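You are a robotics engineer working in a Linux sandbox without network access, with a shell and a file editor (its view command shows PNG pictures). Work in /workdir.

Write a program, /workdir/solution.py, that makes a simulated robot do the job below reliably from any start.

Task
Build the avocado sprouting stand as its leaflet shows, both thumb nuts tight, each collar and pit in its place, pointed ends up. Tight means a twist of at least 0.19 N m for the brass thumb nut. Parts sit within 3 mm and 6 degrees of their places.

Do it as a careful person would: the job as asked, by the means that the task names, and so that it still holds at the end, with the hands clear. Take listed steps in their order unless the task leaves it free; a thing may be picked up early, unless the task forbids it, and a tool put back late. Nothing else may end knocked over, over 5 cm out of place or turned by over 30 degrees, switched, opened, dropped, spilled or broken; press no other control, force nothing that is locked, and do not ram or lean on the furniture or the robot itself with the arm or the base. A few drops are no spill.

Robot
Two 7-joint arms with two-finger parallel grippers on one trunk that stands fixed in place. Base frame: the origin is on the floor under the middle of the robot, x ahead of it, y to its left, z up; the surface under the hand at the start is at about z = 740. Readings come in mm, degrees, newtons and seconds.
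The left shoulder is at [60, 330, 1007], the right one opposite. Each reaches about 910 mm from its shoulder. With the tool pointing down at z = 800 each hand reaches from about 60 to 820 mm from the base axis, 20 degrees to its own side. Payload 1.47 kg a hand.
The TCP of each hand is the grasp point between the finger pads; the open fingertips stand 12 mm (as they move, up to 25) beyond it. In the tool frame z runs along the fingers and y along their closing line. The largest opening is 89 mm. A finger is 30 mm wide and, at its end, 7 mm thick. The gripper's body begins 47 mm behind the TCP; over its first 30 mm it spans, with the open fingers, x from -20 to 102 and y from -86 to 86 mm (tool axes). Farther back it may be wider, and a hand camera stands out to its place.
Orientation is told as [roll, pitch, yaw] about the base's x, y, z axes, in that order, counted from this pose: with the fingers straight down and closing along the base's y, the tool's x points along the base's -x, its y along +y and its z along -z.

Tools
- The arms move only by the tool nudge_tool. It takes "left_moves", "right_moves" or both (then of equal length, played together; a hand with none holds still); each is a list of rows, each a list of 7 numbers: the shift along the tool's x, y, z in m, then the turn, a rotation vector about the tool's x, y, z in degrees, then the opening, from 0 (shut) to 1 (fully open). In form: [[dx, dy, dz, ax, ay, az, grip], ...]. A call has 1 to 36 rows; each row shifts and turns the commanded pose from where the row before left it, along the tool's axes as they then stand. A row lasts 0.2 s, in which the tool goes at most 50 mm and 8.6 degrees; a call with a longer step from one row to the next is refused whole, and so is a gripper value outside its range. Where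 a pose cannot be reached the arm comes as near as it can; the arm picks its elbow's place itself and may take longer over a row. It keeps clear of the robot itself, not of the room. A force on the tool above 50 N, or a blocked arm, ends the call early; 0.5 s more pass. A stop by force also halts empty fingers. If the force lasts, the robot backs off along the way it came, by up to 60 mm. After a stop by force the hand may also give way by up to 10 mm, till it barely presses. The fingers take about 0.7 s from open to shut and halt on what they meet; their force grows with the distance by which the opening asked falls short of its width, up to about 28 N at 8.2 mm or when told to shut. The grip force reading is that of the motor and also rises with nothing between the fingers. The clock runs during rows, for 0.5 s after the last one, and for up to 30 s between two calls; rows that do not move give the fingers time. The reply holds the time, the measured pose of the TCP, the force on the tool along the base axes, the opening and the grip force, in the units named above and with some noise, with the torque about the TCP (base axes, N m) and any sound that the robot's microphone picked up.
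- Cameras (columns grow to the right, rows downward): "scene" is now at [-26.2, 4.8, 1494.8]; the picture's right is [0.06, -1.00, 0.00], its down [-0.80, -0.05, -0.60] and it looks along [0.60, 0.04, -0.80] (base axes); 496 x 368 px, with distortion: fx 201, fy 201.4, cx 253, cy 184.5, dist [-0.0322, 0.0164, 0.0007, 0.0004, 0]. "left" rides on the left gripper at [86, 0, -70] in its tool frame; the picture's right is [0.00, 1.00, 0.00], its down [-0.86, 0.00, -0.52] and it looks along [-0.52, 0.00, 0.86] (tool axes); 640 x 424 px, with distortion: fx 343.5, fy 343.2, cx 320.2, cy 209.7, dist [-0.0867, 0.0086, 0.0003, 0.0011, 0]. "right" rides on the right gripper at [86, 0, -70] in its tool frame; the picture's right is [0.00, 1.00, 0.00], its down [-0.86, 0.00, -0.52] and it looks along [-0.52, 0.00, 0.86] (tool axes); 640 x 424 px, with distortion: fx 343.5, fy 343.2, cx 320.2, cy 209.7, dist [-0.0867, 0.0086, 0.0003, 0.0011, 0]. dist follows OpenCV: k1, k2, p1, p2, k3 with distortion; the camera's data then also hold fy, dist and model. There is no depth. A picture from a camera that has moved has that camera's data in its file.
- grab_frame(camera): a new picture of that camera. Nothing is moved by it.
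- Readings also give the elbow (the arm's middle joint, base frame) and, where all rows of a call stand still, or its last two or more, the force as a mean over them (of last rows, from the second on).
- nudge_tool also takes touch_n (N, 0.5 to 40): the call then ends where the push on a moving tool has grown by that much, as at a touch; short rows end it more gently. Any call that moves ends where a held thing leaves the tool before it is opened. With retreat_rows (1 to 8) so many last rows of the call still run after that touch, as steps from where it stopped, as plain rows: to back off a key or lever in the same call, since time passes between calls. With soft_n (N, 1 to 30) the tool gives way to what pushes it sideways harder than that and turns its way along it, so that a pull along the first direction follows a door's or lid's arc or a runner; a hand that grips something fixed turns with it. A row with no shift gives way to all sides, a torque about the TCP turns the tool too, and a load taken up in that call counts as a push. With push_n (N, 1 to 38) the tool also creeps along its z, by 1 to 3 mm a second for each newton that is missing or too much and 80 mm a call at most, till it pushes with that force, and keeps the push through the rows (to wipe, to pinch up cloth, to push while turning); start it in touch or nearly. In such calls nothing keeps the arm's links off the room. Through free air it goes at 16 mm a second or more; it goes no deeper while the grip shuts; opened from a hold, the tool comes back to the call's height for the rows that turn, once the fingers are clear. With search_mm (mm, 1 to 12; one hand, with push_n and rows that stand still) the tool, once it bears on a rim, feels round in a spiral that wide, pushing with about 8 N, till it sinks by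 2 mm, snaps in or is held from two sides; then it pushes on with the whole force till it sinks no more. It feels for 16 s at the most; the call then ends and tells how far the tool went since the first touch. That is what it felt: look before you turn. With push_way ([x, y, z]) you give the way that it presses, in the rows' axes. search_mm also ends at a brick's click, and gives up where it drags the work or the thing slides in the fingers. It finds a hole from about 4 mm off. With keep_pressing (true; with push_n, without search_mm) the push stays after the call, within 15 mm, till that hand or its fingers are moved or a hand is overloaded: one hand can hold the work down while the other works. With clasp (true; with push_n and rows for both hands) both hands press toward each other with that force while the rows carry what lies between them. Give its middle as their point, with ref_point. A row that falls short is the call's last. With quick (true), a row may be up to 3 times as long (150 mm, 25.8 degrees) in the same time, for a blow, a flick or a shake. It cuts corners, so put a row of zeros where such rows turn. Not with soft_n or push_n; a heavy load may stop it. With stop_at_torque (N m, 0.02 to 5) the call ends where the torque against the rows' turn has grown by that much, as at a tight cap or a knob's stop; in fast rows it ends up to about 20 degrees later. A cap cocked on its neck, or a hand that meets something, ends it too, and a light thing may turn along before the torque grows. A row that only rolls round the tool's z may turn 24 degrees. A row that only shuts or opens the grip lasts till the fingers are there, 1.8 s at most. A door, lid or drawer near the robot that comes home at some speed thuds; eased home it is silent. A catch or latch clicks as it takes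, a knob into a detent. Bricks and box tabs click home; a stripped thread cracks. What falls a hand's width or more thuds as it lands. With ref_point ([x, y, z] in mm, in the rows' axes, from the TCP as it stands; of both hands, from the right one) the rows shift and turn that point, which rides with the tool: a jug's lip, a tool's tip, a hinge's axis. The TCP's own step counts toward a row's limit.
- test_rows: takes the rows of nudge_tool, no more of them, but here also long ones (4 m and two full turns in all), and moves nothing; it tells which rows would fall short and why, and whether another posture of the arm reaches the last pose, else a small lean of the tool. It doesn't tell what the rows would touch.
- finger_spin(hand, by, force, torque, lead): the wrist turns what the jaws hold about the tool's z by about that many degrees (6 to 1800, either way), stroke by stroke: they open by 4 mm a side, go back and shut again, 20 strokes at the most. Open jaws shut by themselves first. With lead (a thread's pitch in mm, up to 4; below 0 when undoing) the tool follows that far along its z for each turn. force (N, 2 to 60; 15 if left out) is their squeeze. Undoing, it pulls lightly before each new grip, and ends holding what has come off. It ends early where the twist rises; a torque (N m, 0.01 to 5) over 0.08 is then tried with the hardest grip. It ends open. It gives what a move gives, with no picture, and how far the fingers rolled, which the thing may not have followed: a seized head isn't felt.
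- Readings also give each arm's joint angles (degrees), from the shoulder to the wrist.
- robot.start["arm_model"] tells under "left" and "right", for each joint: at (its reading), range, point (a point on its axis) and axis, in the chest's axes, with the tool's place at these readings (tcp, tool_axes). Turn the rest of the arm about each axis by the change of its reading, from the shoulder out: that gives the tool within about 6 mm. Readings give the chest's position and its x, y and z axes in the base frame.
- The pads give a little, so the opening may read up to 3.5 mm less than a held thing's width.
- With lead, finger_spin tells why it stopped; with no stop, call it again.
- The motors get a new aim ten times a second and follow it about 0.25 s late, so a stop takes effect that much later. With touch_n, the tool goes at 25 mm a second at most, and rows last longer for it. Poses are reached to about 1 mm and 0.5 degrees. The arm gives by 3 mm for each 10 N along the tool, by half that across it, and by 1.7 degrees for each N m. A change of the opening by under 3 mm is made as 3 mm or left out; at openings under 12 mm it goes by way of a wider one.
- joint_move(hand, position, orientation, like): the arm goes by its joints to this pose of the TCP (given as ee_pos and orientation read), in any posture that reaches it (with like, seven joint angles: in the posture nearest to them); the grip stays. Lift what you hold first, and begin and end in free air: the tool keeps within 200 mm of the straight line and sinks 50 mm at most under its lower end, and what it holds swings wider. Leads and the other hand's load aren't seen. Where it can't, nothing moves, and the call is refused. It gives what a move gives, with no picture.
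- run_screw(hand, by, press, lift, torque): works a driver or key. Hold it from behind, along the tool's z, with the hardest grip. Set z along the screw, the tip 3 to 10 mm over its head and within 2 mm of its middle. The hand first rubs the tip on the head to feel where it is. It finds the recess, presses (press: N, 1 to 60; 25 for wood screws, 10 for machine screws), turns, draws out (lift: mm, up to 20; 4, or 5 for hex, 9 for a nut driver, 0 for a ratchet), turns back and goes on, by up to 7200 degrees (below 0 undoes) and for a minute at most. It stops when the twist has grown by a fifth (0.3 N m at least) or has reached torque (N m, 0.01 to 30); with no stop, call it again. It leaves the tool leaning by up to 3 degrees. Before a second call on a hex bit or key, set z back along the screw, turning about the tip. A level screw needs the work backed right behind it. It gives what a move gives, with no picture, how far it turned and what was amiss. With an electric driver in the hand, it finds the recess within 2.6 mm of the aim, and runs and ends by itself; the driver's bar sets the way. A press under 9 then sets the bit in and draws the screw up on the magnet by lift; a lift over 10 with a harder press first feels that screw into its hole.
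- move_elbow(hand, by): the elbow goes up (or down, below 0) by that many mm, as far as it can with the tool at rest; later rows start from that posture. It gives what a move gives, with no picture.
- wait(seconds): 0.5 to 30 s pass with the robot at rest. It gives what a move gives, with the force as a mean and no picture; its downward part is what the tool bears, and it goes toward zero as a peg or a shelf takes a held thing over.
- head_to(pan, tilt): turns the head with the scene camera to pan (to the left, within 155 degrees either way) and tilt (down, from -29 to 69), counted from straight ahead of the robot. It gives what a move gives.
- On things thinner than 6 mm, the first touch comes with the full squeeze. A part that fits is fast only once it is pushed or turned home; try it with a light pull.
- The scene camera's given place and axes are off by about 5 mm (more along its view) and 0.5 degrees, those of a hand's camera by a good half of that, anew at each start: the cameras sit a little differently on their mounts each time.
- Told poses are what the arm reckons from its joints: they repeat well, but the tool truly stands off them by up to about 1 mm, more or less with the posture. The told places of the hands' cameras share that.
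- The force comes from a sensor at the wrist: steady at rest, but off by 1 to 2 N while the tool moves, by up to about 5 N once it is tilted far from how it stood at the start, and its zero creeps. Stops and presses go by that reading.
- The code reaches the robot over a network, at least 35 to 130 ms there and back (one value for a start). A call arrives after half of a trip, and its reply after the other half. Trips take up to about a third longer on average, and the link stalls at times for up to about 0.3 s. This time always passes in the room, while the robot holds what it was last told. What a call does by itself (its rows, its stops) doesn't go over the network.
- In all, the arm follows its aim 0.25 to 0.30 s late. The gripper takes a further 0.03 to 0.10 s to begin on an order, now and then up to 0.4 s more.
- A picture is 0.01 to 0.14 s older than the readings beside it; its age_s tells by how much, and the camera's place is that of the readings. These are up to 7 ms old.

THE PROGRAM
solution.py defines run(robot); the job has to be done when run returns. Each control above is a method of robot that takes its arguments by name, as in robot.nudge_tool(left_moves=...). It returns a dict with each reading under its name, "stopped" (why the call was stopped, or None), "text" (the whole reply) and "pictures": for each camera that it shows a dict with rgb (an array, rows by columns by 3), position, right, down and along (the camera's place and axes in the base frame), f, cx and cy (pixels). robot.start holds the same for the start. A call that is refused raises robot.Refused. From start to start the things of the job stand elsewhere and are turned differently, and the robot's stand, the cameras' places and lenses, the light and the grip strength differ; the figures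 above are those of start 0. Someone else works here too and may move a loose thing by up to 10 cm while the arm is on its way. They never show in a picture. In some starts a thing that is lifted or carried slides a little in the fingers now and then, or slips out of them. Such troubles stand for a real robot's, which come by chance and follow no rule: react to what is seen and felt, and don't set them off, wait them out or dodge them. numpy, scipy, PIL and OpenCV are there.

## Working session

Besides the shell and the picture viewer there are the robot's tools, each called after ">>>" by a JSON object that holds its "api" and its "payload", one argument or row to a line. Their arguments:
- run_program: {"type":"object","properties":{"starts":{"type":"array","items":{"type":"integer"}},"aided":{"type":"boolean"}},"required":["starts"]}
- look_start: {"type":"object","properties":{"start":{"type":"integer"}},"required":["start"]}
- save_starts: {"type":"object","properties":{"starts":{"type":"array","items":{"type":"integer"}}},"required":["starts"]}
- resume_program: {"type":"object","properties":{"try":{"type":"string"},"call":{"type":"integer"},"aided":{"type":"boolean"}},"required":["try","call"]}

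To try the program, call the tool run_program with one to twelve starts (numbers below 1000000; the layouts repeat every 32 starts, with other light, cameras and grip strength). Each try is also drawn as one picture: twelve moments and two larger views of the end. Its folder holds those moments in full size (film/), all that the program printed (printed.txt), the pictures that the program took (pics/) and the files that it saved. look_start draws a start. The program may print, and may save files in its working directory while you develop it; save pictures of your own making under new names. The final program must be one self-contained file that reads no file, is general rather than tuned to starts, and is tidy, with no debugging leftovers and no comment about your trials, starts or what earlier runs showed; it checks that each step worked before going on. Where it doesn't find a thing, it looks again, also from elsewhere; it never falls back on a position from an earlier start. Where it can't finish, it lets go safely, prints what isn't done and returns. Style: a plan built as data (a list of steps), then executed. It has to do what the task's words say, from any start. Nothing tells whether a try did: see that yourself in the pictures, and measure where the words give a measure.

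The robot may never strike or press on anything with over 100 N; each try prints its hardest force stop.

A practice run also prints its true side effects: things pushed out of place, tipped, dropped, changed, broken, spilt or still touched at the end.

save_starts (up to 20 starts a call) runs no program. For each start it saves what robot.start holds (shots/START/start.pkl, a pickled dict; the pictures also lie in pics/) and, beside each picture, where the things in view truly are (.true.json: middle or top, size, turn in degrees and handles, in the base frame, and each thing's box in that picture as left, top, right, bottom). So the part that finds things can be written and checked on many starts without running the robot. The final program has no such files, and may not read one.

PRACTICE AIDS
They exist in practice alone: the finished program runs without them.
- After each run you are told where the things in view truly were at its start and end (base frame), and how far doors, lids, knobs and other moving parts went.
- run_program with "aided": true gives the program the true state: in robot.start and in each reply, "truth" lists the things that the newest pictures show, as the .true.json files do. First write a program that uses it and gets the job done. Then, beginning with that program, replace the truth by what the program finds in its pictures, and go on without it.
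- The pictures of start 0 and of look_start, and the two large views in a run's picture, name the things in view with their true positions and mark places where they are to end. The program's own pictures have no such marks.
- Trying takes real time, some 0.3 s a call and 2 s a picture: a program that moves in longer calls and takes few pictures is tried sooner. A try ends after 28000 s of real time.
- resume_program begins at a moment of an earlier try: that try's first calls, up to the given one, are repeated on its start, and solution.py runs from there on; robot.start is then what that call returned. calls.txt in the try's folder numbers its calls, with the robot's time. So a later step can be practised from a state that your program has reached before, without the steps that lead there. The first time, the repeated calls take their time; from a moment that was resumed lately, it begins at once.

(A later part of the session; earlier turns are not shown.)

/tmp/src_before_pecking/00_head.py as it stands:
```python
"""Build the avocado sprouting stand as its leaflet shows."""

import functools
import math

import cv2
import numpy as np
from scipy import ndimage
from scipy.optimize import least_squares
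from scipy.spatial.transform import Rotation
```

View /workdir/pics/m.png

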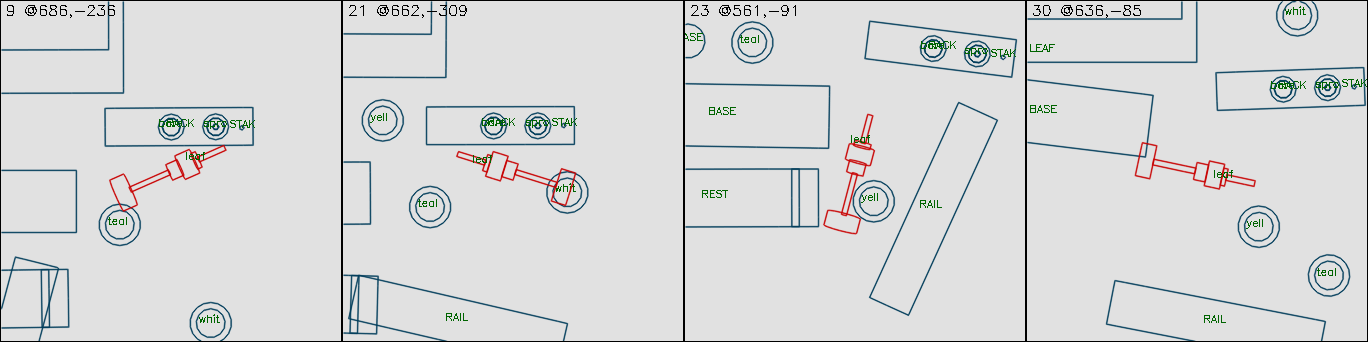

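```bash
cd /workdir && wc -l src/* dev/*.py
```

```text
    12 src/00_head.py
    39 src/05_sizes.py
   116 src/10_geometry.py
   243 src/20_picture.py
    52 src/25_colour.py
   195 src/30_models.py
    47 src/35_calibration.py
   222 src/40_finding.py
   160 src/50_hand.py
   175 src/60_scene.py
   326 src/70_planning.py
   193 src/75_looking.py
   266 src/80_building.py
    50 src/90_plan.py
    30 dev/basic.py
    30 dev/cam.py
    45 dev/collect.py
    18 dev/crop.py
    45 dev/env.py
    12 dev/holds.py
     7 dev/mk_scenes.py
    15 dev/mont.py
     9 dev/resume.py
    16 dev/show.py
    14 dev/side.py
    22 dev/sum.py
     9 dev/t_base.py
    17 dev/t_cal.py
    31 dev/t_cal2.py
    12 dev/t_cal3.py
     6 dev/t_cal4.py
    29 dev/t_colour.py
    16 dev/t_egg.py
    24 dev/t_find.py
    22 dev/t_fing.py
    23 dev/t_fing2.py
    10 dev/t_fit.py
    17 dev/t_geo.py
     7 dev/t_h2.py
    12 dev/t_hold.py
    13 dev/t_lay.py
    26 dev/t_leaf.py
    12 dev/t_map.py
    14 dev/t_meas.py
     8 dev/t_nut.py
    11 dev/t_pin.py
     9 dev/t_pine.py
    63 dev/t_plan.py
     7 dev/t_side.py
    14 dev/t_sit.py
    18 dev/t_stem.py
    26 dev/t_stock.py
    11 dev/t_tilt.py
    14 dev/t_tone.py
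    14 dev/t_v.py
    27 dev/t_why.py
    95 dev/tail.py
     8 dev/truth.py
    12 dev/x_end.py
    20 dev/x_insert.py
  3016 total
```

```bash
cd /workdir && cat src/00_head.py src/05_sizes.py src/10_geometry.py src/50_hand.py
```

```text
"""Build the avocado sprouting stand as its leaflet shows."""

import contextlib
import functools
import itertools
import math

import cv2
import numpy as np
from scipy import ndimage
from scipy.optimize import least_squares
from scipy.spatial.transform import Rotation
# ---------------------------------------------------------------- sizes (mm)
# Each part's frame stands at the middle of its foot, with z along its height.

TABLE = 740.0
BASE_HEIGHT = 22.0
POST_X = 130.0
VASE_X = 78.0
STAKE_SPOT = (39.0, 21.0)
TENON = 15.0
POST_SHOULDER = 73.0
POST_HEIGHT = 92.0
RAIL_THICKNESS = 9.0
RAIL_Z = BASE_HEIGHT - TENON + POST_SHOULDER
RAIL_TOP = RAIL_Z + RAIL_THICKNESS
VASE_Z = 16.0
VASE_HEIGHT = 100.0
BORE = 23.75
SPIGOT = 8.0
COLLAR_HEIGHT = 18.0
COLLAR_Z = VASE_Z + VASE_HEIGHT - SPIGOT
PIT_Z = COLLAR_Z + 4.5
PIT_BELLY = 17.0
PIT_PROFILE = ((-0.4, 3), (0.7, 6.6), (2.9, 10.5), (6, 13.8), (10, 16.3), (14, 17.4), (17, 17.6), (21, 17.2), (26, 15.7),
               (31, 13.1), (36, 9.4), (40, 5.3), (42.7, 1.5))
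STAKE_Z = 6.0
STAKE_LENGTH = 200.0
NUT_TORQUE = 0.25
THREAD = 6.0
PIT_DROP = 1.5
TURNING_ROOM = 10.0
SHOVE = 40.0
HOLDER_FLOOR = 5.0
RACK_SEATS = {"bare": (-10.0, 0.0, 47.0), "sprouted": (50.0, 0.0, 47.0), "stake": (86.0, 0.0, 12.0)}

FULL_OPENING = 88.8
ARM_SPAN = 648.9
WRIST_BACK = 246.8
WRIST_ASIDE = 76.0
CAMERA_SEAT = np.array([86.0, 0.0, -70.0])
# ---------------------------------------------------------------- geometry

TOOL_DOWN = np.diag([-1.0, 1.0, -1.0])
UP = np.array([0.0, 0.0, 1.0])


class Trouble(Exception):
    """A step did not work out."""


def unit(v):
    return v / np.maximum(np.linalg.norm(v, axis=-1, keepdims=True), 1e-9)


def wrap(angle, period=360.0):
    return (angle + period / 2) % period - period / 2


def heading(v):
    return math.degrees(math.atan2(v[1], v[0]))


def compass(yaw):
    return np.array([math.cos(math.radians(yaw)), math.sin(math.radians(yaw)), 0.0])


def angle_between(a, b):
    return math.degrees(math.acos(np.clip(unit(a) @ unit(b), -1.0, 1.0)))


def rotation(vector):
    """The rotation matrix of a rotation vector in degrees."""
    return cv2.Rodrigues(np.radians(np.array(vector, float)))[0]


def rotation_vector(matrix):
    return Rotation.from_matrix(matrix).as_rotvec(degrees=True)


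def swing(a, b):
    """The smallest rotation that takes direction a to direction b."""
    axis = np.cross(a, b)
    return rotation(unit(axis) * math.degrees(math.atan2(np.linalg.norm(axis), np.dot(a, b))))


def frame(position=(0, 0, 0), turn=None):
    pose = np.eye(4)
    pose[:3, 3] = position
    if turn is not None:
        pose[:3, :3] = turn
    return pose


def flat(x, y, z, yaw=0.0):
    return frame((x, y, z), rotation((0, 0, yaw)))


def offset(six):
    """A pose from a shift (mm) and a rotation vector (degrees)."""
    return frame(six[:3], rotation(six[3:]))


def as_six(pose):
    return np.r_[pose[:3, 3], rotation_vector(pose[:3, :3])]


def inverse(pose):
    return frame(-pose[:3, :3].T @ pose[:3, 3], pose[:3, :3].T)


def moved(pose, points):
    return np.asarray(points, float) @ pose[:3, :3].T + pose[:3, 3]


def shifted(pose, by):
    return frame(pose[:3, 3] + by, pose[:3, :3])


def gap(a, b):
    """The level distance between two poses."""
    return float(np.linalg.norm(a[:2, 3] - b[:2, 3]))


def tilt(pose):
    return angle_between(pose[:3, 2], UP)


def tool_turn(yaw, pitch=0.0, roll=0.0):
    """A tool orientation. A positive pitch lifts the camera's side and aims the fingers that way."""
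    return rotation((0, 0, yaw)) @ rotation((roll, pitch, 0)) @ TOOL_DOWN


def tool_angles(turn):
    """The yaw, pitch and roll that tool_turn takes."""
    yaw = heading((swing(turn[:, 2], -UP) @ turn @ TOOL_DOWN)[:, 0])
    roll, pitch, _ = rotation_vector(rotation((0, 0, -yaw)) @ turn @ TOOL_DOWN)
    return np.array([yaw, pitch, roll])


def ring(radius, z, centre=(0.0, 0.0), count=32):
    a = np.arange(count) * 2 * np.pi / count
    return np.c_[centre[0] + radius * np.cos(a), centre[1] + radius * np.sin(a), np.full(count, float(z))]


def rectangle(half_x, half_y, z, centre=(0.0, 0.0)):
    return np.array([[centre[0] + i * half_x, centre[1] + j * half_y, z]
                     for i, j in ((1, -1), (1, 1), (-1, 1), (-1, -1))], float)


def lattice(xs, ys, zs, spacing=1e9):
    """Points over the surface of a box; by default its corners."""
    axes = [np.linspace(lo, hi, max(2, int(math.ceil(abs(hi - lo) / spacing)) + 1)) for lo, hi in (xs, ys, zs)]
    points = np.stack(np.meshgrid(*axes, indexing="ij"), -1)
    outer = np.ones(points.shape[:3], bool)
    outer[1:-1, 1:-1, 1:-1] = False
    return points[outer]
# ---------------------------------------------------------------- one arm


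class Hand:
    """An arm with its gripper and camera."""

    def __init__(self, link, name, side):
        self.link, self.name, self.side = link, name, side
        self.shoulder = np.array([60.0, 330.0 * side, 1007.0])
        self.mount = np.zeros(9)
        self.rest = frame((412, 330 * side, 1046), tool_turn(180, 31))
        self.parking = frame((340, 470 * side, 1070), tool_turn(180 + 20 * side, 15))
        self.seats = []
        self.aim = self.pose
        self.asked = FULL_OPENING
        self.part = None
        self.hold = None
        self.first_sight = None
        self.origin = None
        self.strained = False
        self.way_out = None

    def reading(self, name):
        return self.link.reply[f"{self.name}_{name}"]

    @property
    def told(self):
        turn = Rotation.from_euler("xyz", self.reading("orientation"), degrees=True).as_matrix()
        return frame(self.reading("ee_pos"), turn @ TOOL_DOWN)

    @property
    def pose(self):
        return shifted(self.told, self.mount[6:])

    @property
    def opening(self):
        return float(self.reading("gripper_width"))

    @property
    def force(self):
        return np.array(self.reading("ft_force"), float)

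    @property
    def joints(self):
        return np.array(self.reading("joint angles"), float)

    def pad(self):
        """The middle between the pads in the tool's frame, with y across them and z as far down as may be."""
        down = unit(-self.pose[2, :3] * (1, 0, 1))
        return frame((0, 0, finger_reach(self.opening) - 10), np.array([np.cross((0, 1, 0), down), (0, 1, 0), down]).T)

    def cramped(self):
        """Whether the elbow has wandered so far that a joint may run out of travel."""
        return self.strained or bool((np.abs(self.joints[[0, 2, 4]]) > (100, 100, 60)).any())

    def wrist(self, tool):
        flange = tool[:3, 3] - WRIST_BACK * tool[:3, 2]
        inward = unit((self.shoulder - flange) * (1, 1, 0))
        lean = tool[:3, 2] - UP
        return flange + WRIST_ASIDE * (inward - lean * (inward @ tool[:3, 2]) / max(1 - tool[2, 2], 0.1))

    def spare_reach(self, tool):
        return ARM_SPAN - float(np.linalg.norm(self.wrist(tool) - self.shoulder))

    def bearing(self, tool):
        return heading(tool[:3, 3] - WRIST_BACK * tool[:3, 2] - self.shoulder)

    def twist(self, tool):
        """About where the last joint stands at this pose; it ends near 175 degrees either way."""
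        return wrap(tool_angles(tool[:3, :3])[0] - self.bearing(tool) - 180)

    def within_reach(self, tool, spare=8.0):
        """The pose, drawn toward the shoulder as far as the arm's length demands."""
        for _ in range(4):
            lack = spare - self.spare_reach(tool)
            if lack <= 0.2:
                break
            tool = shifted(tool, 1.05 * lack * unit((self.shoulder - self.wrist(tool)) * (1, 1, 0)))
        return tool

    def clear_of_shoulder(self, tool):
        outward = (tool[:3, 3] - WRIST_BACK * tool[:3, 2] - self.shoulder) * (1, 1, 0)
        return shifted(tool, max(0.0, 240 - np.linalg.norm(outward)) * unit(outward))

    def through(self, corners):
        return [pose for a, b in zip(corners, corners[1:]) if np.abs(a - b).max() > 1e-3 for pose in self.line(a, b)] or corners[-1:]

    def line(self, start, end, stride=45.0, count=None):
        """Poses from start to end, turning the way that the last joint allows."""
        a, b = tool_angles(start[:3, :3]), tool_angles(end[:3, :3])
        around = self.twist(end) - self.twist(start) + wrap(self.bearing(end) - self.bearing(start))
        b[0] = a[0] + (wrap(b[0] - a[0]) if abs(wrap(b[0] - a[0])) < 20 else around)
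        shift = end[:3, 3] - start[:3, 3]
        count = count or math.ceil(max(1, np.linalg.norm(shift) / stride, np.linalg.norm(b - a) / 8))
        return [frame(start[:3, 3] + shift * k, tool_turn(*(a + (b - a) * k))) for k in np.arange(1, count + 1) / count]

    def rows(self, path, start=None):
        rows, last = [], self.aim if start is None else start
        grip = float(np.clip(self.asked / FULL_OPENING, 0, 1))
        for pose in path:
            step = inverse(last) @ pose
            count = math.ceil(max(np.linalg.norm(step[:3, 3]) / 49, np.linalg.norm(rotation_vector(step[:3, :3])) / 8.5, 0.5))
            for k in range(1, count + 1):
                nearer = pose if k == count else last @ frame(step[:3, 3] / (count - k + 1),
                                                              rotation(rotation_vector(step[:3, :3]) / (count - k + 1)))
                piece = inverse(last) @ nearer
                rows.append([*map(float, piece[:3, 3] / 1000), *map(float, rotation_vector(piece[:3, :3])), grip])
                last, step = nearer, inverse(nearer) @ pose
        return rows

    def play(self, path, **options):
        """Send the tool through the poses. Gives why it was stopped, or None."""
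        rows = self.rows(path)
        for first in range(0, len(rows), 36):
            stopped = self.link.call("nudge_tool", **{f"{self.name}_moves": rows[first:first + 36]}, **options)["stopped"]
            if stopped:
                break
        way = unit((path[-1] - [self.aim, *path][-2])[:3, 3]) * bool(stopped)
        reached = shifted(path[-1], way * (way @ (self.pose - path[-1])[:3, 3]))
        miss = as_six(inverse(reached) @ self.pose)
        near = np.linalg.norm(miss[:3]) < 5 and np.linalg.norm(miss[3:]) < 2
        self.aim = reached @ offset(0.4 * miss) if near else self.pose
        return stopped

    def reset(self):
        """Go to the resting pose in a posture that leaves the wrist room to turn either way."""
        self.link.call("joint_move", hand=self.name, position=self.rest[:3, 3].tolist(), orientation=[0, 31, 180],
                       like=[0, -50, 0, 155, 0, 44, 0])
        self.aim, self.strained = self.pose, False

    def move(self, goal, stride=45.0, **options):
        return self.play(self.line(self.aim, goal, stride), **options)

    def set_opening(self, width):
        self.asked = float(np.clip(width, 0, FULL_OPENING))
        self.link.call("nudge_tool", **{f"{self.name}_moves": self.rows([self.aim] * 2)})

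    def picture(self):
        data = self.link.robot.grab_frame(camera=self.name)["pictures"][self.name]
        picture = Picture(data, self.mount, self.told, self.opening)
        self.seats.append(as_six(inverse(self.told) @ picture.told))
        picture.told_tool = picture.told @ inverse(offset(np.median(self.seats, 0)))
        if self.part:
            self.part.pose = picture.tool @ self.hold
        return picture


class Link:
    """The robot, with its latest readings."""

    def __init__(self, robot):
        self.robot = robot
        self.reply = robot.start

    def call(self, control, **arguments):
        try:
            self.reply = getattr(self.robot, control)(**arguments)
        except self.robot.Refused as refusal:
            raise Trouble(f"{control} was refused: {refusal}") from refusal
        return self.reply
```

```bash
cd /workdir && cat src/60_scene.py src/70_planning.py
```

```text
# ---------------------------------------------------------------- what stands where


class Thing:
    """Something on the table; a part has a goal in the base's frame once it is built in."""

    def __init__(self, kind, pose):
        self.kind, self.pose, self.home = kind, pose, pose
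        self.goal = None
        self.doubtful = False
        self.bounded = None

    @property
    def movable(self):
        return self.goal is None and self.kind in STOCK

    def bounds(self):
        """The lowest and highest corner of a box around each of its solids."""
        if self.bounded is not self.pose:
            corners = [moved(self.pose, solid.corners) for solid in self.kind.solids]
            self.boxes, self.bounded = [(points.min(0), points.max(0)) for points in corners], self.pose
        return self.boxes


class Scene:
    def __init__(self):
        self.things = []
        self.base = None
        self.table = None

    def add(self, kind, pose):
        self.things.append(Thing(kind, pose))
        return self.things[-1]

    def loose(self, kind):
        return [thing for thing in self.things if thing.kind is kind and thing.goal is None]

    def riders(self, board):
        """The things that are built into the base or stand in the rack."""
        if board is self.base:
            return [thing for thing in self.things if thing.goal is not None]
        return [thing for thing in self.things if thing is not board and board.kind is RACK
                and RACK.solids[0].distance(thing.pose[None, :3, 3], board.pose) < -2]

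    def carry(self, thing, pose):
        """Give a thing a new pose; all that rides on it goes along."""
        change = pose @ inverse(thing.pose)
        for rider in self.riders(thing):
            rider.pose = change @ rider.pose
        thing.pose = pose

    @contextlib.contextmanager
    def carried(self, board, pose):
        """The scene as it would be with a board at another pose."""
        poses = {thing: thing.pose for thing in self.things}
        self.carry(board, pose)
        try:
            yield
        finally:
            for thing, before in poses.items():
                thing.pose = before

    def boards(self, part):
        """The boards near a part that can be slid away from it."""
        near = self.distances(moved(part.pose, [(0, 0, part.kind.middle)]), part, 110.0)
        return [thing for thing, distance in near.items() if thing.kind in (BASE, RACK) and 0 < distance < 110]

    @contextlib.contextmanager
    def filled(self, places):
        """The scene as it will be once these places are filled."""
        things, self.things = self.things, list(self.things)
        for place in places:
            for part in self.loose(place.kind)[:1]:
                self.things.remove(part)
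            self.add(place.kind, self.base.pose @ place.goal).goal = place.goal
        try:
            yield
        finally:
            self.things = things

    def distances(self, points, without=None, within=25.0):
        """How far the points keep from each thing that is near them."""
        x, y, z = np.ascontiguousarray(points.T)
        least, most = points.min(0) - within, points.max(0) + within
        result = {}
        for thing in self.things:
            for solid, (low, high) in zip(thing.kind.solids, thing.bounds()) if thing is not without else ():
                if (high > least).all() and (low < most).all():
                    near = ((z < high[2] + within) & (x > low[0] - within) & (x < high[0] + within)
                            & (y > low[1] - within) & (y < high[1] + within))
                    if near.any():
                        result[thing] = min(result.get(thing, within), solid.distance(points[near], thing.pose))
        return result

    def clearance(self, points, without=None):
        return min([points[:, 2].min() - TABLE, 25.0, *self.distances(points, without).values()])

    def inland(self, points):
        """How far the points keep from the table's edge."""
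        return min(cv2.pointPolygonTest(self.table, tuple(map(float, point[:2])), True) for point in points)

    def neighbours(self, poses, without):
        """The loose parts near any of these poses, the nearest first."""
        near = self.distances(np.array([pose[:3, 3] + 30 * UP for pose in poses]), without, 130.0)
        return sorted((thing for thing, distance in near.items() if thing.movable and distance < 130), key=near.get)

    def views(self, pictures, subject, reach=150):
        """The pictures, for finding a thing near where it is known to be."""
        own = (BASE, RAIL) if subject is self.base else ()
        screens = [thing for thing in self.things if thing is not subject and gap(thing.pose, subject.pose) < 400
                   and not (thing.kind in own and thing.goal is not None)]
        return Views(pictures, *[(middle - reach, middle + reach) for middle in subject.pose[:2, 3]], screens)

    def built(self, kind):
        return [thing for thing in self.things if thing.kind is kind and thing.goal is not None]

    def missing(self, kind):
        return STOCK.get(kind, 1) - sum(thing.kind is kind for thing in self.things)

    def incomplete(self):
        return any(self.missing(kind) > 0 for kind in STOCK)

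    def chart(self, pictures):
        """The pictures, for finding things on the table's top in front of the leaflet."""
        views = Views(pictures)
        if self.base is None:
            self.table = views.table_top()
        views.keep_within(self.table, -15)
        for pose in views.find_leaflet() if self.missing(LEAFLET) else ():
            self.add(LEAFLET, pose)
        for leaflet in self.loose(LEAFLET):
            views.hide(LEAFLET.shape(leaflet.pose))
            views.keep_off(leaflet.pose, (-215, 215), (15, 400))
        return views

    def take_stock(self, pictures, mirages=None):
        """Find all that is not known yet. Gives the new parts.

        A later search, which is told what has proved false, also looks for parts that have fallen over.
        """
        views, known = self.chart(pictures), len(self.things)
        for thing in self.things:
            if thing.kind is not REST:
                views.hide(thing.kind.shape(thing.pose))

        def note(kind, search):
            for pose in search(self.missing(kind)) if self.missing(kind) > 0 else ():
                if not any(other.kind is kind and gap(pose, other.pose) < 15 for other in mirages or ()):
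                    self.add(kind, pose)
                    if kind is not RACK:
                        views.hide(kind.shape(pose))

        def in_rack(kind, seat):
            return best_of([Views(pictures).fit(kind, rack.pose @ frame(RACK_SEATS[seat])) for rack in self.loose(RACK)], 0.3)

        note(RAIL, lambda count: views.find_rail())
        note(POST, lambda count: views.find(POST, TABLE + HOLDER_FLOOR, count))
        posts = [post.pose for post in self.loose(POST)]
        if len(posts) == 2 and gap(*posts) < 65:
            note(HOLDER, lambda count: [flat(*(posts[0] + posts[1])[:2, 3] / 2, TABLE, heading(posts[1][:3, 3] - posts[0][:3, 3]))])
        note(RACK, lambda count: views.find_rack())
        for name in ("bare", "sprouted"):
            note(PITS[name], lambda count: in_rack(PITS[name], name))
        note(STAKE, lambda count: in_rack(STAKE, "stake"))
        for rack in self.loose(RACK):
            views.hide(RACK.shape(rack.pose))
        note(PITS["leafy"], lambda count: best_of(views.lying_poses(PITS["leafy"]), 0.2))
        for kind in COLLARS.values():
            note(kind, lambda count: views.find(kind))
        note(NUT, lambda count: views.find(NUT, count=count))
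        note(REST, lambda count: views.find(REST, yaws=BOARD_YAWS))
        note(VASE, lambda count: views.find(VASE, count=count))
        for kind in () if mirages is None else STOCK:
            note(kind, lambda count: best_of([views.find_anyhow(kind)], 0.6))
        return [thing for thing in self.things[known:] if thing.movable]
# ---------------------------------------------------------------- planning


def grip_on(kind, pitch, along=0.0, lying=False):
    """The tool's pose in a part's frame when it holds the part with this pitch."""
    cos, sin = math.cos(math.radians(pitch)), abs(math.sin(math.radians(pitch)))
    aside = -np.clip(pitch / 4, -7, 7) if kind.height < 30 else 0.0
    if lying:
        along += math.copysign(max(0.0, 10 * sin + 15 * cos + 0.5 - kind.width / 2), pitch)
    turn = tool_turn(0, pitch)
    return frame((along, 0, kind.low + 10 * cos + (15 - abs(aside)) * sin) - turn @ (aside, 0, finger_reach(kind.width) - 10), turn)


def pinch_on(kind, pitch, aside, inset, skew=0.0):
    """Like grip_on, with the part's middle this far from the pads' centre line and from their end."""
    turn = rotation((skew, 0, 0)) @ tool_turn(0, pitch)
    return frame((0, 0, kind.middle) - turn @ (aside, 0, finger_reach(kind.width) - 1.5 - inset), turn)


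def either_way(sizes):
    return [value for size in sizes for value in sorted({size, -size}, reverse=True)]


def cheapest(options):
    return min(filter(None, options), key=lambda option: option.cost, default=None)


class Grip:
    """A way to hold a part: the tool's pose in the part's frame, the turns about its axis to try and a cost of its own."""

    def __init__(self, tool, turns, cost=0.0):
        self.tool, self.turns, self.cost = tool, turns, cost


@functools.lru_cache(maxsize=None)
def grips(kind, posture):
    """The grips on a part that stands (posture 0), lies (1) or is upside down (2)."""
    if kind in (RAIL, RACK, BASE):
        return [Grip(flat(0, 0, 0, turn) @ grip_on(kind, pitch, along), (0,), abs(along) / 4)
                for along in either_way((0, 20, 39) if kind is RAIL else (0, 20, 40, 60, 80))
                for pitch in (0, 15, -15) for turn in (0, 180)]
    turns = range(0, 360, 90 if kind.sides else 10 if posture == 1 else 15)
    pitches = (60, 50, 70, 40, 80) if posture else (0, 10, 20, 30, 40)
    if kind.layer == "pit":
        pitches = (*pitches, 100, 110, 120, 130, 140, 150) if posture else (40, 50, 60, 70) if kind is PITS["leafy"] else pitches
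        return [Grip(pinch_on(kind, pitch, -np.sign(pitch * (90 - abs(pitch))) * (15 - inset), inset, skew), turns, cost + abs(skew))
                for inset, skews, cost in ((2.7, (0,), 0), (1.2, (0,), 20), (2.7, (15, 30), 10), (-0.3, (0,), 50))
                for skew in either_way(skews) if posture or not skew for pitch in either_way(pitches)]
    if posture and kind.height < 30:
        return [Grip(pinch_on(kind, pitch, aside, 3.0), turns, abs(aside)) for aside in either_way((0, 4, 8, 11))
                for pitch in either_way((55, 60, 35, 30) if posture == 1 else (150, 145, 125, 120))]
    if kind is STAKE:
        pitches = (80, 70, 90) if posture else range(0, 71, 10)
    return [Grip(grip_on(kind, pitch, lying=posture > 0), turns) for pitch in either_way(pitches)]


class Stance:
    """One way for a hand to be at a part: the tool's pose, how wide the fingers are and which way they leave."""

    def __init__(self, cost, turn, tool, opening, way):
        self.cost, self.turn, self.tool, self.opening, self.way = cost, turn, tool, opening, way


class Move:
    """How one hand takes a part up and sets it down, in its place (final) or on the table."""

    def __init__(self, part, goal, hand, grip, pick, place):
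        self.part, self.goal, self.hand, self.grip, self.pick, self.place = part, goal, hand, grip, pick, place
        self.cost = grip.cost + pick.cost + place.cost
        self.final = True


class Planner:
    EASY = 70.0
    HOPELESS = 170.0

    def __init__(self, scene, hands):
        self.scene, self.hands = scene, hands
        self.answers = {}

    def rise(self, part, pose):
        """How far a part has to go up from a pose to be free."""
        cloud = moved(pose, part.kind.cloud)
        return next((z for z in range(10, 130, 4) if self.scene.clearance(cloud + z * UP, part) > 8), 130)

    def in_the_way(self, part, pose):
        """The loose parts that lie in or over a part's room at this pose."""
        cloud = moved(pose, part.kind.cloud) + np.arange(8, 90, 8)[:, None, None] * UP
        return [thing for thing, distance in self.scene.distances(cloud.reshape(-1, 3), part).items()
                if distance < -1 and thing.movable and thing.pose[2, 3] > pose[2, 3] - thing.kind.width
                and not (part.kind is RAIL and thing.kind in COLLARS.values())]

    def crowding(self, part, pose, tool, opening, way):
        """What it costs to bring the gripper this way to this pose and to close it there."""
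        points = moved(tool, gripper_cloud(round(opening))) + np.array([0, 12, 30, 60])[:, None, None] * way
        room = [3 * (points[0, :, 2].min() - TABLE - 1)]
        if room[0] > 0.5:
            room += [distance - 2 * (thing.goal is None and distance < 12)
                     for thing, distance in self.scene.distances(points.reshape(-1, 3), part, 12.0).items()]
        if part.kind is PITS["leafy"]:
            room.append(part.kind.solids[-1].distance(points.reshape(-1, 3), pose))
        if part.kind.height > 60:
            room.append(part.kind.solids[-1 - (part.kind is PITS["leafy"])].distance(
                points[:, -len(GRIPPER_BODY):].reshape(-1, 3), pose) + 4)
        if min(room) < 0.5 or self.scene.clearance(moved(tool, gripper_cloud(round(part.kind.width))), part) < -0.6:
            return math.inf
        return sum((12 - distance) ** 2 / 10 + 20 / distance - 20 / 12 for distance in room if distance < 12)

    def reachable(self, hand, pose, grip, rise):
        """The turns in which a hand can hold a part at this pose and lift it, each as (effort, turn, tool), the easiest first."""
        options = []
        for turn in grip.turns:
            tool = pose @ flat(0, 0, 0, turn) @ grip.tool
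            slant = angle_between(tool[:3, 2], -UP)
            if slant < (82 if tool[2, 3] > TABLE + 150 else 72):
                spare, twist = hand.spare_reach(shifted(tool, rise * UP)), abs(hand.twist(tool))
                if spare > 4 and twist < (150 if slant < 25 else 110):
                    options.append(((slant / 12) ** 2 + (twist / 60) ** 2 + 60 / spare, turn, tool))
        return sorted(options, key=lambda option: option[0])

    def stance(self, hand, part, pose, grip, rise, limit):
        """The best stance of a hand at a part in this pose that costs less than limit, or None."""
        question = hand, part, pose.tobytes(), grip, tuple(thing.pose.tobytes() for thing in self.scene.things if thing is not part)
        tried, best = self.answers.get(question, (0.0, None))
        if not best and limit > tried:
            bound = limit
            for effort, turn, tool in self.reachable(hand, pose, grip, rise):
                for room, narrowness in ((22, 0), (12, 3)):
                    opening = min(part.kind.width + room, FULL_OPENING)
                    for way in (UP, -tool[:3, 2])[:1 + (tool[2, 2] > -0.99)]:
                        if effort + narrowness < bound - 0.5:
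                            cost = effort + narrowness + self.crowding(part, pose, tool, opening, way)
                            if cost < bound:
                                best, bound = Stance(cost, turn, tool, opening, way), cost
            self.answers[question] = limit, best
        return best if best and best.cost < limit else None

    def transfer(self, part, goal, upright_tool=False, limit=HOPELESS):
        """The best way to take a part from where it is to a goal with one hand, or None."""
        if self.in_the_way(part, part.pose) or self.in_the_way(part, goal):
            return None
        rises = self.rise(part, part.pose), self.rise(part, goal)
        best = None
        for grip in grips(part.kind, round(tilt(part.pose) / 90)):
            usable = tilt(goal) > 45 or grip.tool[2, 2] < (-0.999 if upright_tool else -0.1) and abs(grip.tool[2, 1]) < 0.1
            for hand in self.hands if usable else ():
                pick = self.stance(hand, part, part.pose, grip, rises[0], limit - grip.cost)
                place = pick and self.stance(hand, part, goal, grip, rises[1], limit - grip.cost - pick.cost)
                if place:
                    best = Move(part, goal, hand, grip, pick, place)
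                    limit = best.cost
        return best

    def hardship(self, part, limit=HOPELESS):
        """What it costs at the least to take a part up; the limit if that is not less."""
        rise = self.rise(part, part.pose)
        for grip in () if self.in_the_way(part, part.pose) else grips(part.kind, round(tilt(part.pose) / 90)):
            for hand in self.hands:
                stance = self.stance(hand, part, part.pose, grip, rise, limit - grip.cost)
                limit = grip.cost + stance.cost if stance else limit
        return limit

    def can_be_taken(self, part, limit=HOPELESS):
        return self.hardship(part, limit) < limit

    def shove(self, board, measure, worth):
        """The slide of a board that brings a measure of hardship lowest, if that is under worth; or None."""
        start, load = board.pose, [board, *self.scene.riders(board)]
        cloud = moved(start, board.kind.solids[0].cloud(5))
        present = self.scene.distances(cloud, board)
        best = None
        for length, way in itertools.product((SHOVE / 2, SHOVE), range(0, 360, 30)):
            step = length * compass(way)
            goal = shifted(start, step)
            swept = self.scene.distances(np.vstack([cloud + step * share for share in (0.25, 0.5, 0.75, 1)]), board)
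            if (gap(goal, board.home) < SHOVE + 1 and self.scene.inland(goal[None, :3, 3]) > 50
                    and all(room > min(present.get(thing, 4), 4) - 0.5 for thing, room in swept.items() if thing not in load)):
                with self.scene.carried(board, goal):
                    rest = measure(worth) + length / 4 + max(0.0, 150 - self.scene.inland(goal[None, :3, 3])) / 5
                move = rest < worth and self.slide(board, goal)
                if move:
                    best, worth, move.final, move.cost = move, rest, False, move.cost + rest
        return best

    def slide(self, board, goal):
        """The best way to grip a board and slide it to a goal, or None."""
        best, limit = None, self.HOPELESS
        for grip in grips(board.kind, 0):
            for hand in self.hands:
                pick = self.stance(hand, board, board.pose, grip, 0, limit - grip.cost)
                with self.scene.carried(board, goal):
                    place = pick and self.stance(hand, board, goal, grip, 0, limit - grip.cost - pick.cost)
                if place:
                    best = Move(board, goal, hand, grip, pick, place)
                    limit = best.cost
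        return best

    def free_spots(self, part, shun=()):
        """Poses on the open table, far from those to shun, where a part can be set down; the roomiest first."""
        poses = [flat(0, 0, 0, heading(part.pose[:, 0]))]
        if not part.kind.stands or tilt(part.pose) > 135:
            poses = [flat(0, 0, 0, yaw) @ part.kind.lying() for yaw in range(0, 360, 45)]
        lift = TURNING_ROOM if tilt(part.pose) > 45 and part.kind.height < 30 else 0.0
        spots = []
        for x in range(360, 721, 40):
            for y in range(-400, 401, 40):
                for pose in poses if all(gap(frame((x, y, 0)), other) > 150 for other in shun) else ():
                    pose = shifted(pose, (x, y, TABLE + lift))
                    cloud = moved(pose, part.kind.cloud)
                    room = min([self.scene.inland(cloud[::5]) - 30, 70, *self.scene.distances(cloud, part, 70.0).values()])
                    if room > 15:
                        spots.append((pose, room - math.hypot(x - 500, y) / 12))
        return [pose for pose, _ in sorted(spots, key=second, reverse=True)]

    def aside(self, part, onward, shun=(), limit=math.inf):
        """A move to a free spot on the table, with the cost of going on from there; None if that is not under the limit."""
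        start, found, least = part.pose, [], self.hardship(part) + 20
        for spot in self.free_spots(part, shun)[:120] if least < min(limit, self.HOPELESS) else ():
            part.pose = spot
            rest = onward()
            part.pose = start
            move = rest is not None and self.transfer(part, spot, limit=min(limit - rest - 20, self.HOPELESS))
            if move:
                move.final, move.cost = False, move.cost + rest + 20
            if move or rest is not None and least + rest > limit - 20:
                found.append(move)
            if len(found) > 5 or move and move.cost < self.EASY:
                break
        return cheapest(found)

    def unblocked(self, parts, own_move, places=(), depth=2):
        """The best move that one of these parts has or, if it has no good one, the move of a thing that is in its way."""
        best = cheapest(map(own_move, parts))
        for part in parts if depth and (not best or best.cost > 2 * self.EASY) else ():
            for other in self.scene.neighbours((part.pose, *places), part)[:4]:
                self.scene.things.remove(other)
                freed = own_move(part)
                self.scene.things.append(other)
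                if freed and (not best or freed.cost + 40 < best.cost):
                    shun = part.pose, freed.goal, self.scene.base.pose
                    best = cheapest([best, self.unblocked([other], lambda thing: self.aside(thing, lambda: freed.cost, shun),
                                                          depth=0 if best else depth - 1)])
            present = self.hardship(part)
            for board in self.scene.boards(part) if present > self.EASY and (not best or best.part is part) else ():
                best = self.shove(board, lambda limit: self.hardship(part, limit), present - 30) or best
        return best

    def next_move(self, parts, goal, upright_tool):
        """The move that best brings one of these parts nearer to the goal, straight or by way of the table."""

        def straight(part):
            move = self.transfer(part, goal, upright_tool)
            return move and move.cost

        def own_move(part):
            if tilt(part.pose) > 135:
                return self.aside(part, lambda: self.EASY / 2 if self.can_be_taken(part) else None)
            move = self.transfer(part, goal, upright_tool)
            if move and move.cost < self.EASY or self.in_the_way(part, goal):
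                return move
            return self.aside(part, lambda: straight(part), limit=move.cost if move else math.inf) or move

        self.answers.clear()
        return cheapest(self.transfer(part, goal, upright_tool, self.EASY) for part in parts) or self.unblocked(parts, own_move, (goal,))

    def room_making(self, places):
        """A move for a part that the growing stand would hem in, or None."""
        base = self.scene.base
        self.answers.clear()

        def remoteness(_):
            tools = [base.pose @ place.goal @ frame((0, 0, 30), TOOL_DOWN) for place in places if place.kind is NUT]
            return 4 * max(0.0, 40 - min(max(hand.spare_reach(tool) for hand in self.hands) for tool in tools))

        nearer = remoteness(0) > 120 and self.shove(base, remoteness, remoteness(0))
        if nearer:
            return nearer
        for part in [thing for thing in self.scene.things if thing.movable]:
            first = next(index for index, place in enumerate(places) if place.kind is part.kind)

            def onward():
                with self.scene.filled(places[:first]):
                    move = self.transfer(part, base.pose @ places[first].goal, part.kind is NUT)
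                return move and move.cost

            cloud = moved(part.pose, part.kind.cloud)
            if BASE.solids[0].distance(cloud, base.pose) < 90:
                with self.scene.filled(places[:first]):
                    free = self.can_be_taken(part, self.EASY / 2) and STAND_ROOM.distance(cloud, base.pose) > 0
                move = not free and self.unblocked([part], lambda thing: self.aside(thing, onward))
                if move:
                    return move
        return None

    def route(self, hand, goal):
        """Poses that take a hand, with what it holds, to a goal over all that is in the way."""
        cloud = gripper_cloud(round(max(hand.asked, hand.opening)))
        if hand.part:
            cloud = np.vstack([cloud, moved(hand.hold, hand.part.kind.cloud)])

        def clearance(pose):
            return self.scene.clearance(moved(pose, cloud), hand.part)

        start = hand.aim
        ends = [min(16.0, clearance(pose) - 1) for pose in (start, goal)]
        lowest = max(start[2, 3], goal[2, 3])
        best = None
        for height in np.arange(lowest, max(1200, lowest + 1), 25):
            above = [hand.within_reach(shifted(pose, (height - pose[2, 3]) * UP)) for pose in (start, goal)]
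            for retreat in (0, 120, -70):
                middle = shifted(hand.line(*above, count=2)[0], (-retreat, 0, 0))
                corners = [start, above[0], hand.within_reach(hand.clear_of_shoulder(middle)), above[1], goal]
                legs = [hand.line(a, b, 15.0) for a, b in zip(corners, corners[1:])]
                slack = math.inf
                for leg, need in zip(legs, (ends[0], 16.0, 16.0, ends[1])):
                    for pose in leg:
                        slack = min(slack, clearance(pose) - need)
                        if best and slack <= best[0]:
                            break
                if not best or slack > best[0]:
                    best = slack, corners
                if slack >= 0:
                    return hand.through(corners)
        if best[0] < -12:
            raise Trouble("there is no free way for the hand")
        return hand.through(best[1])
```

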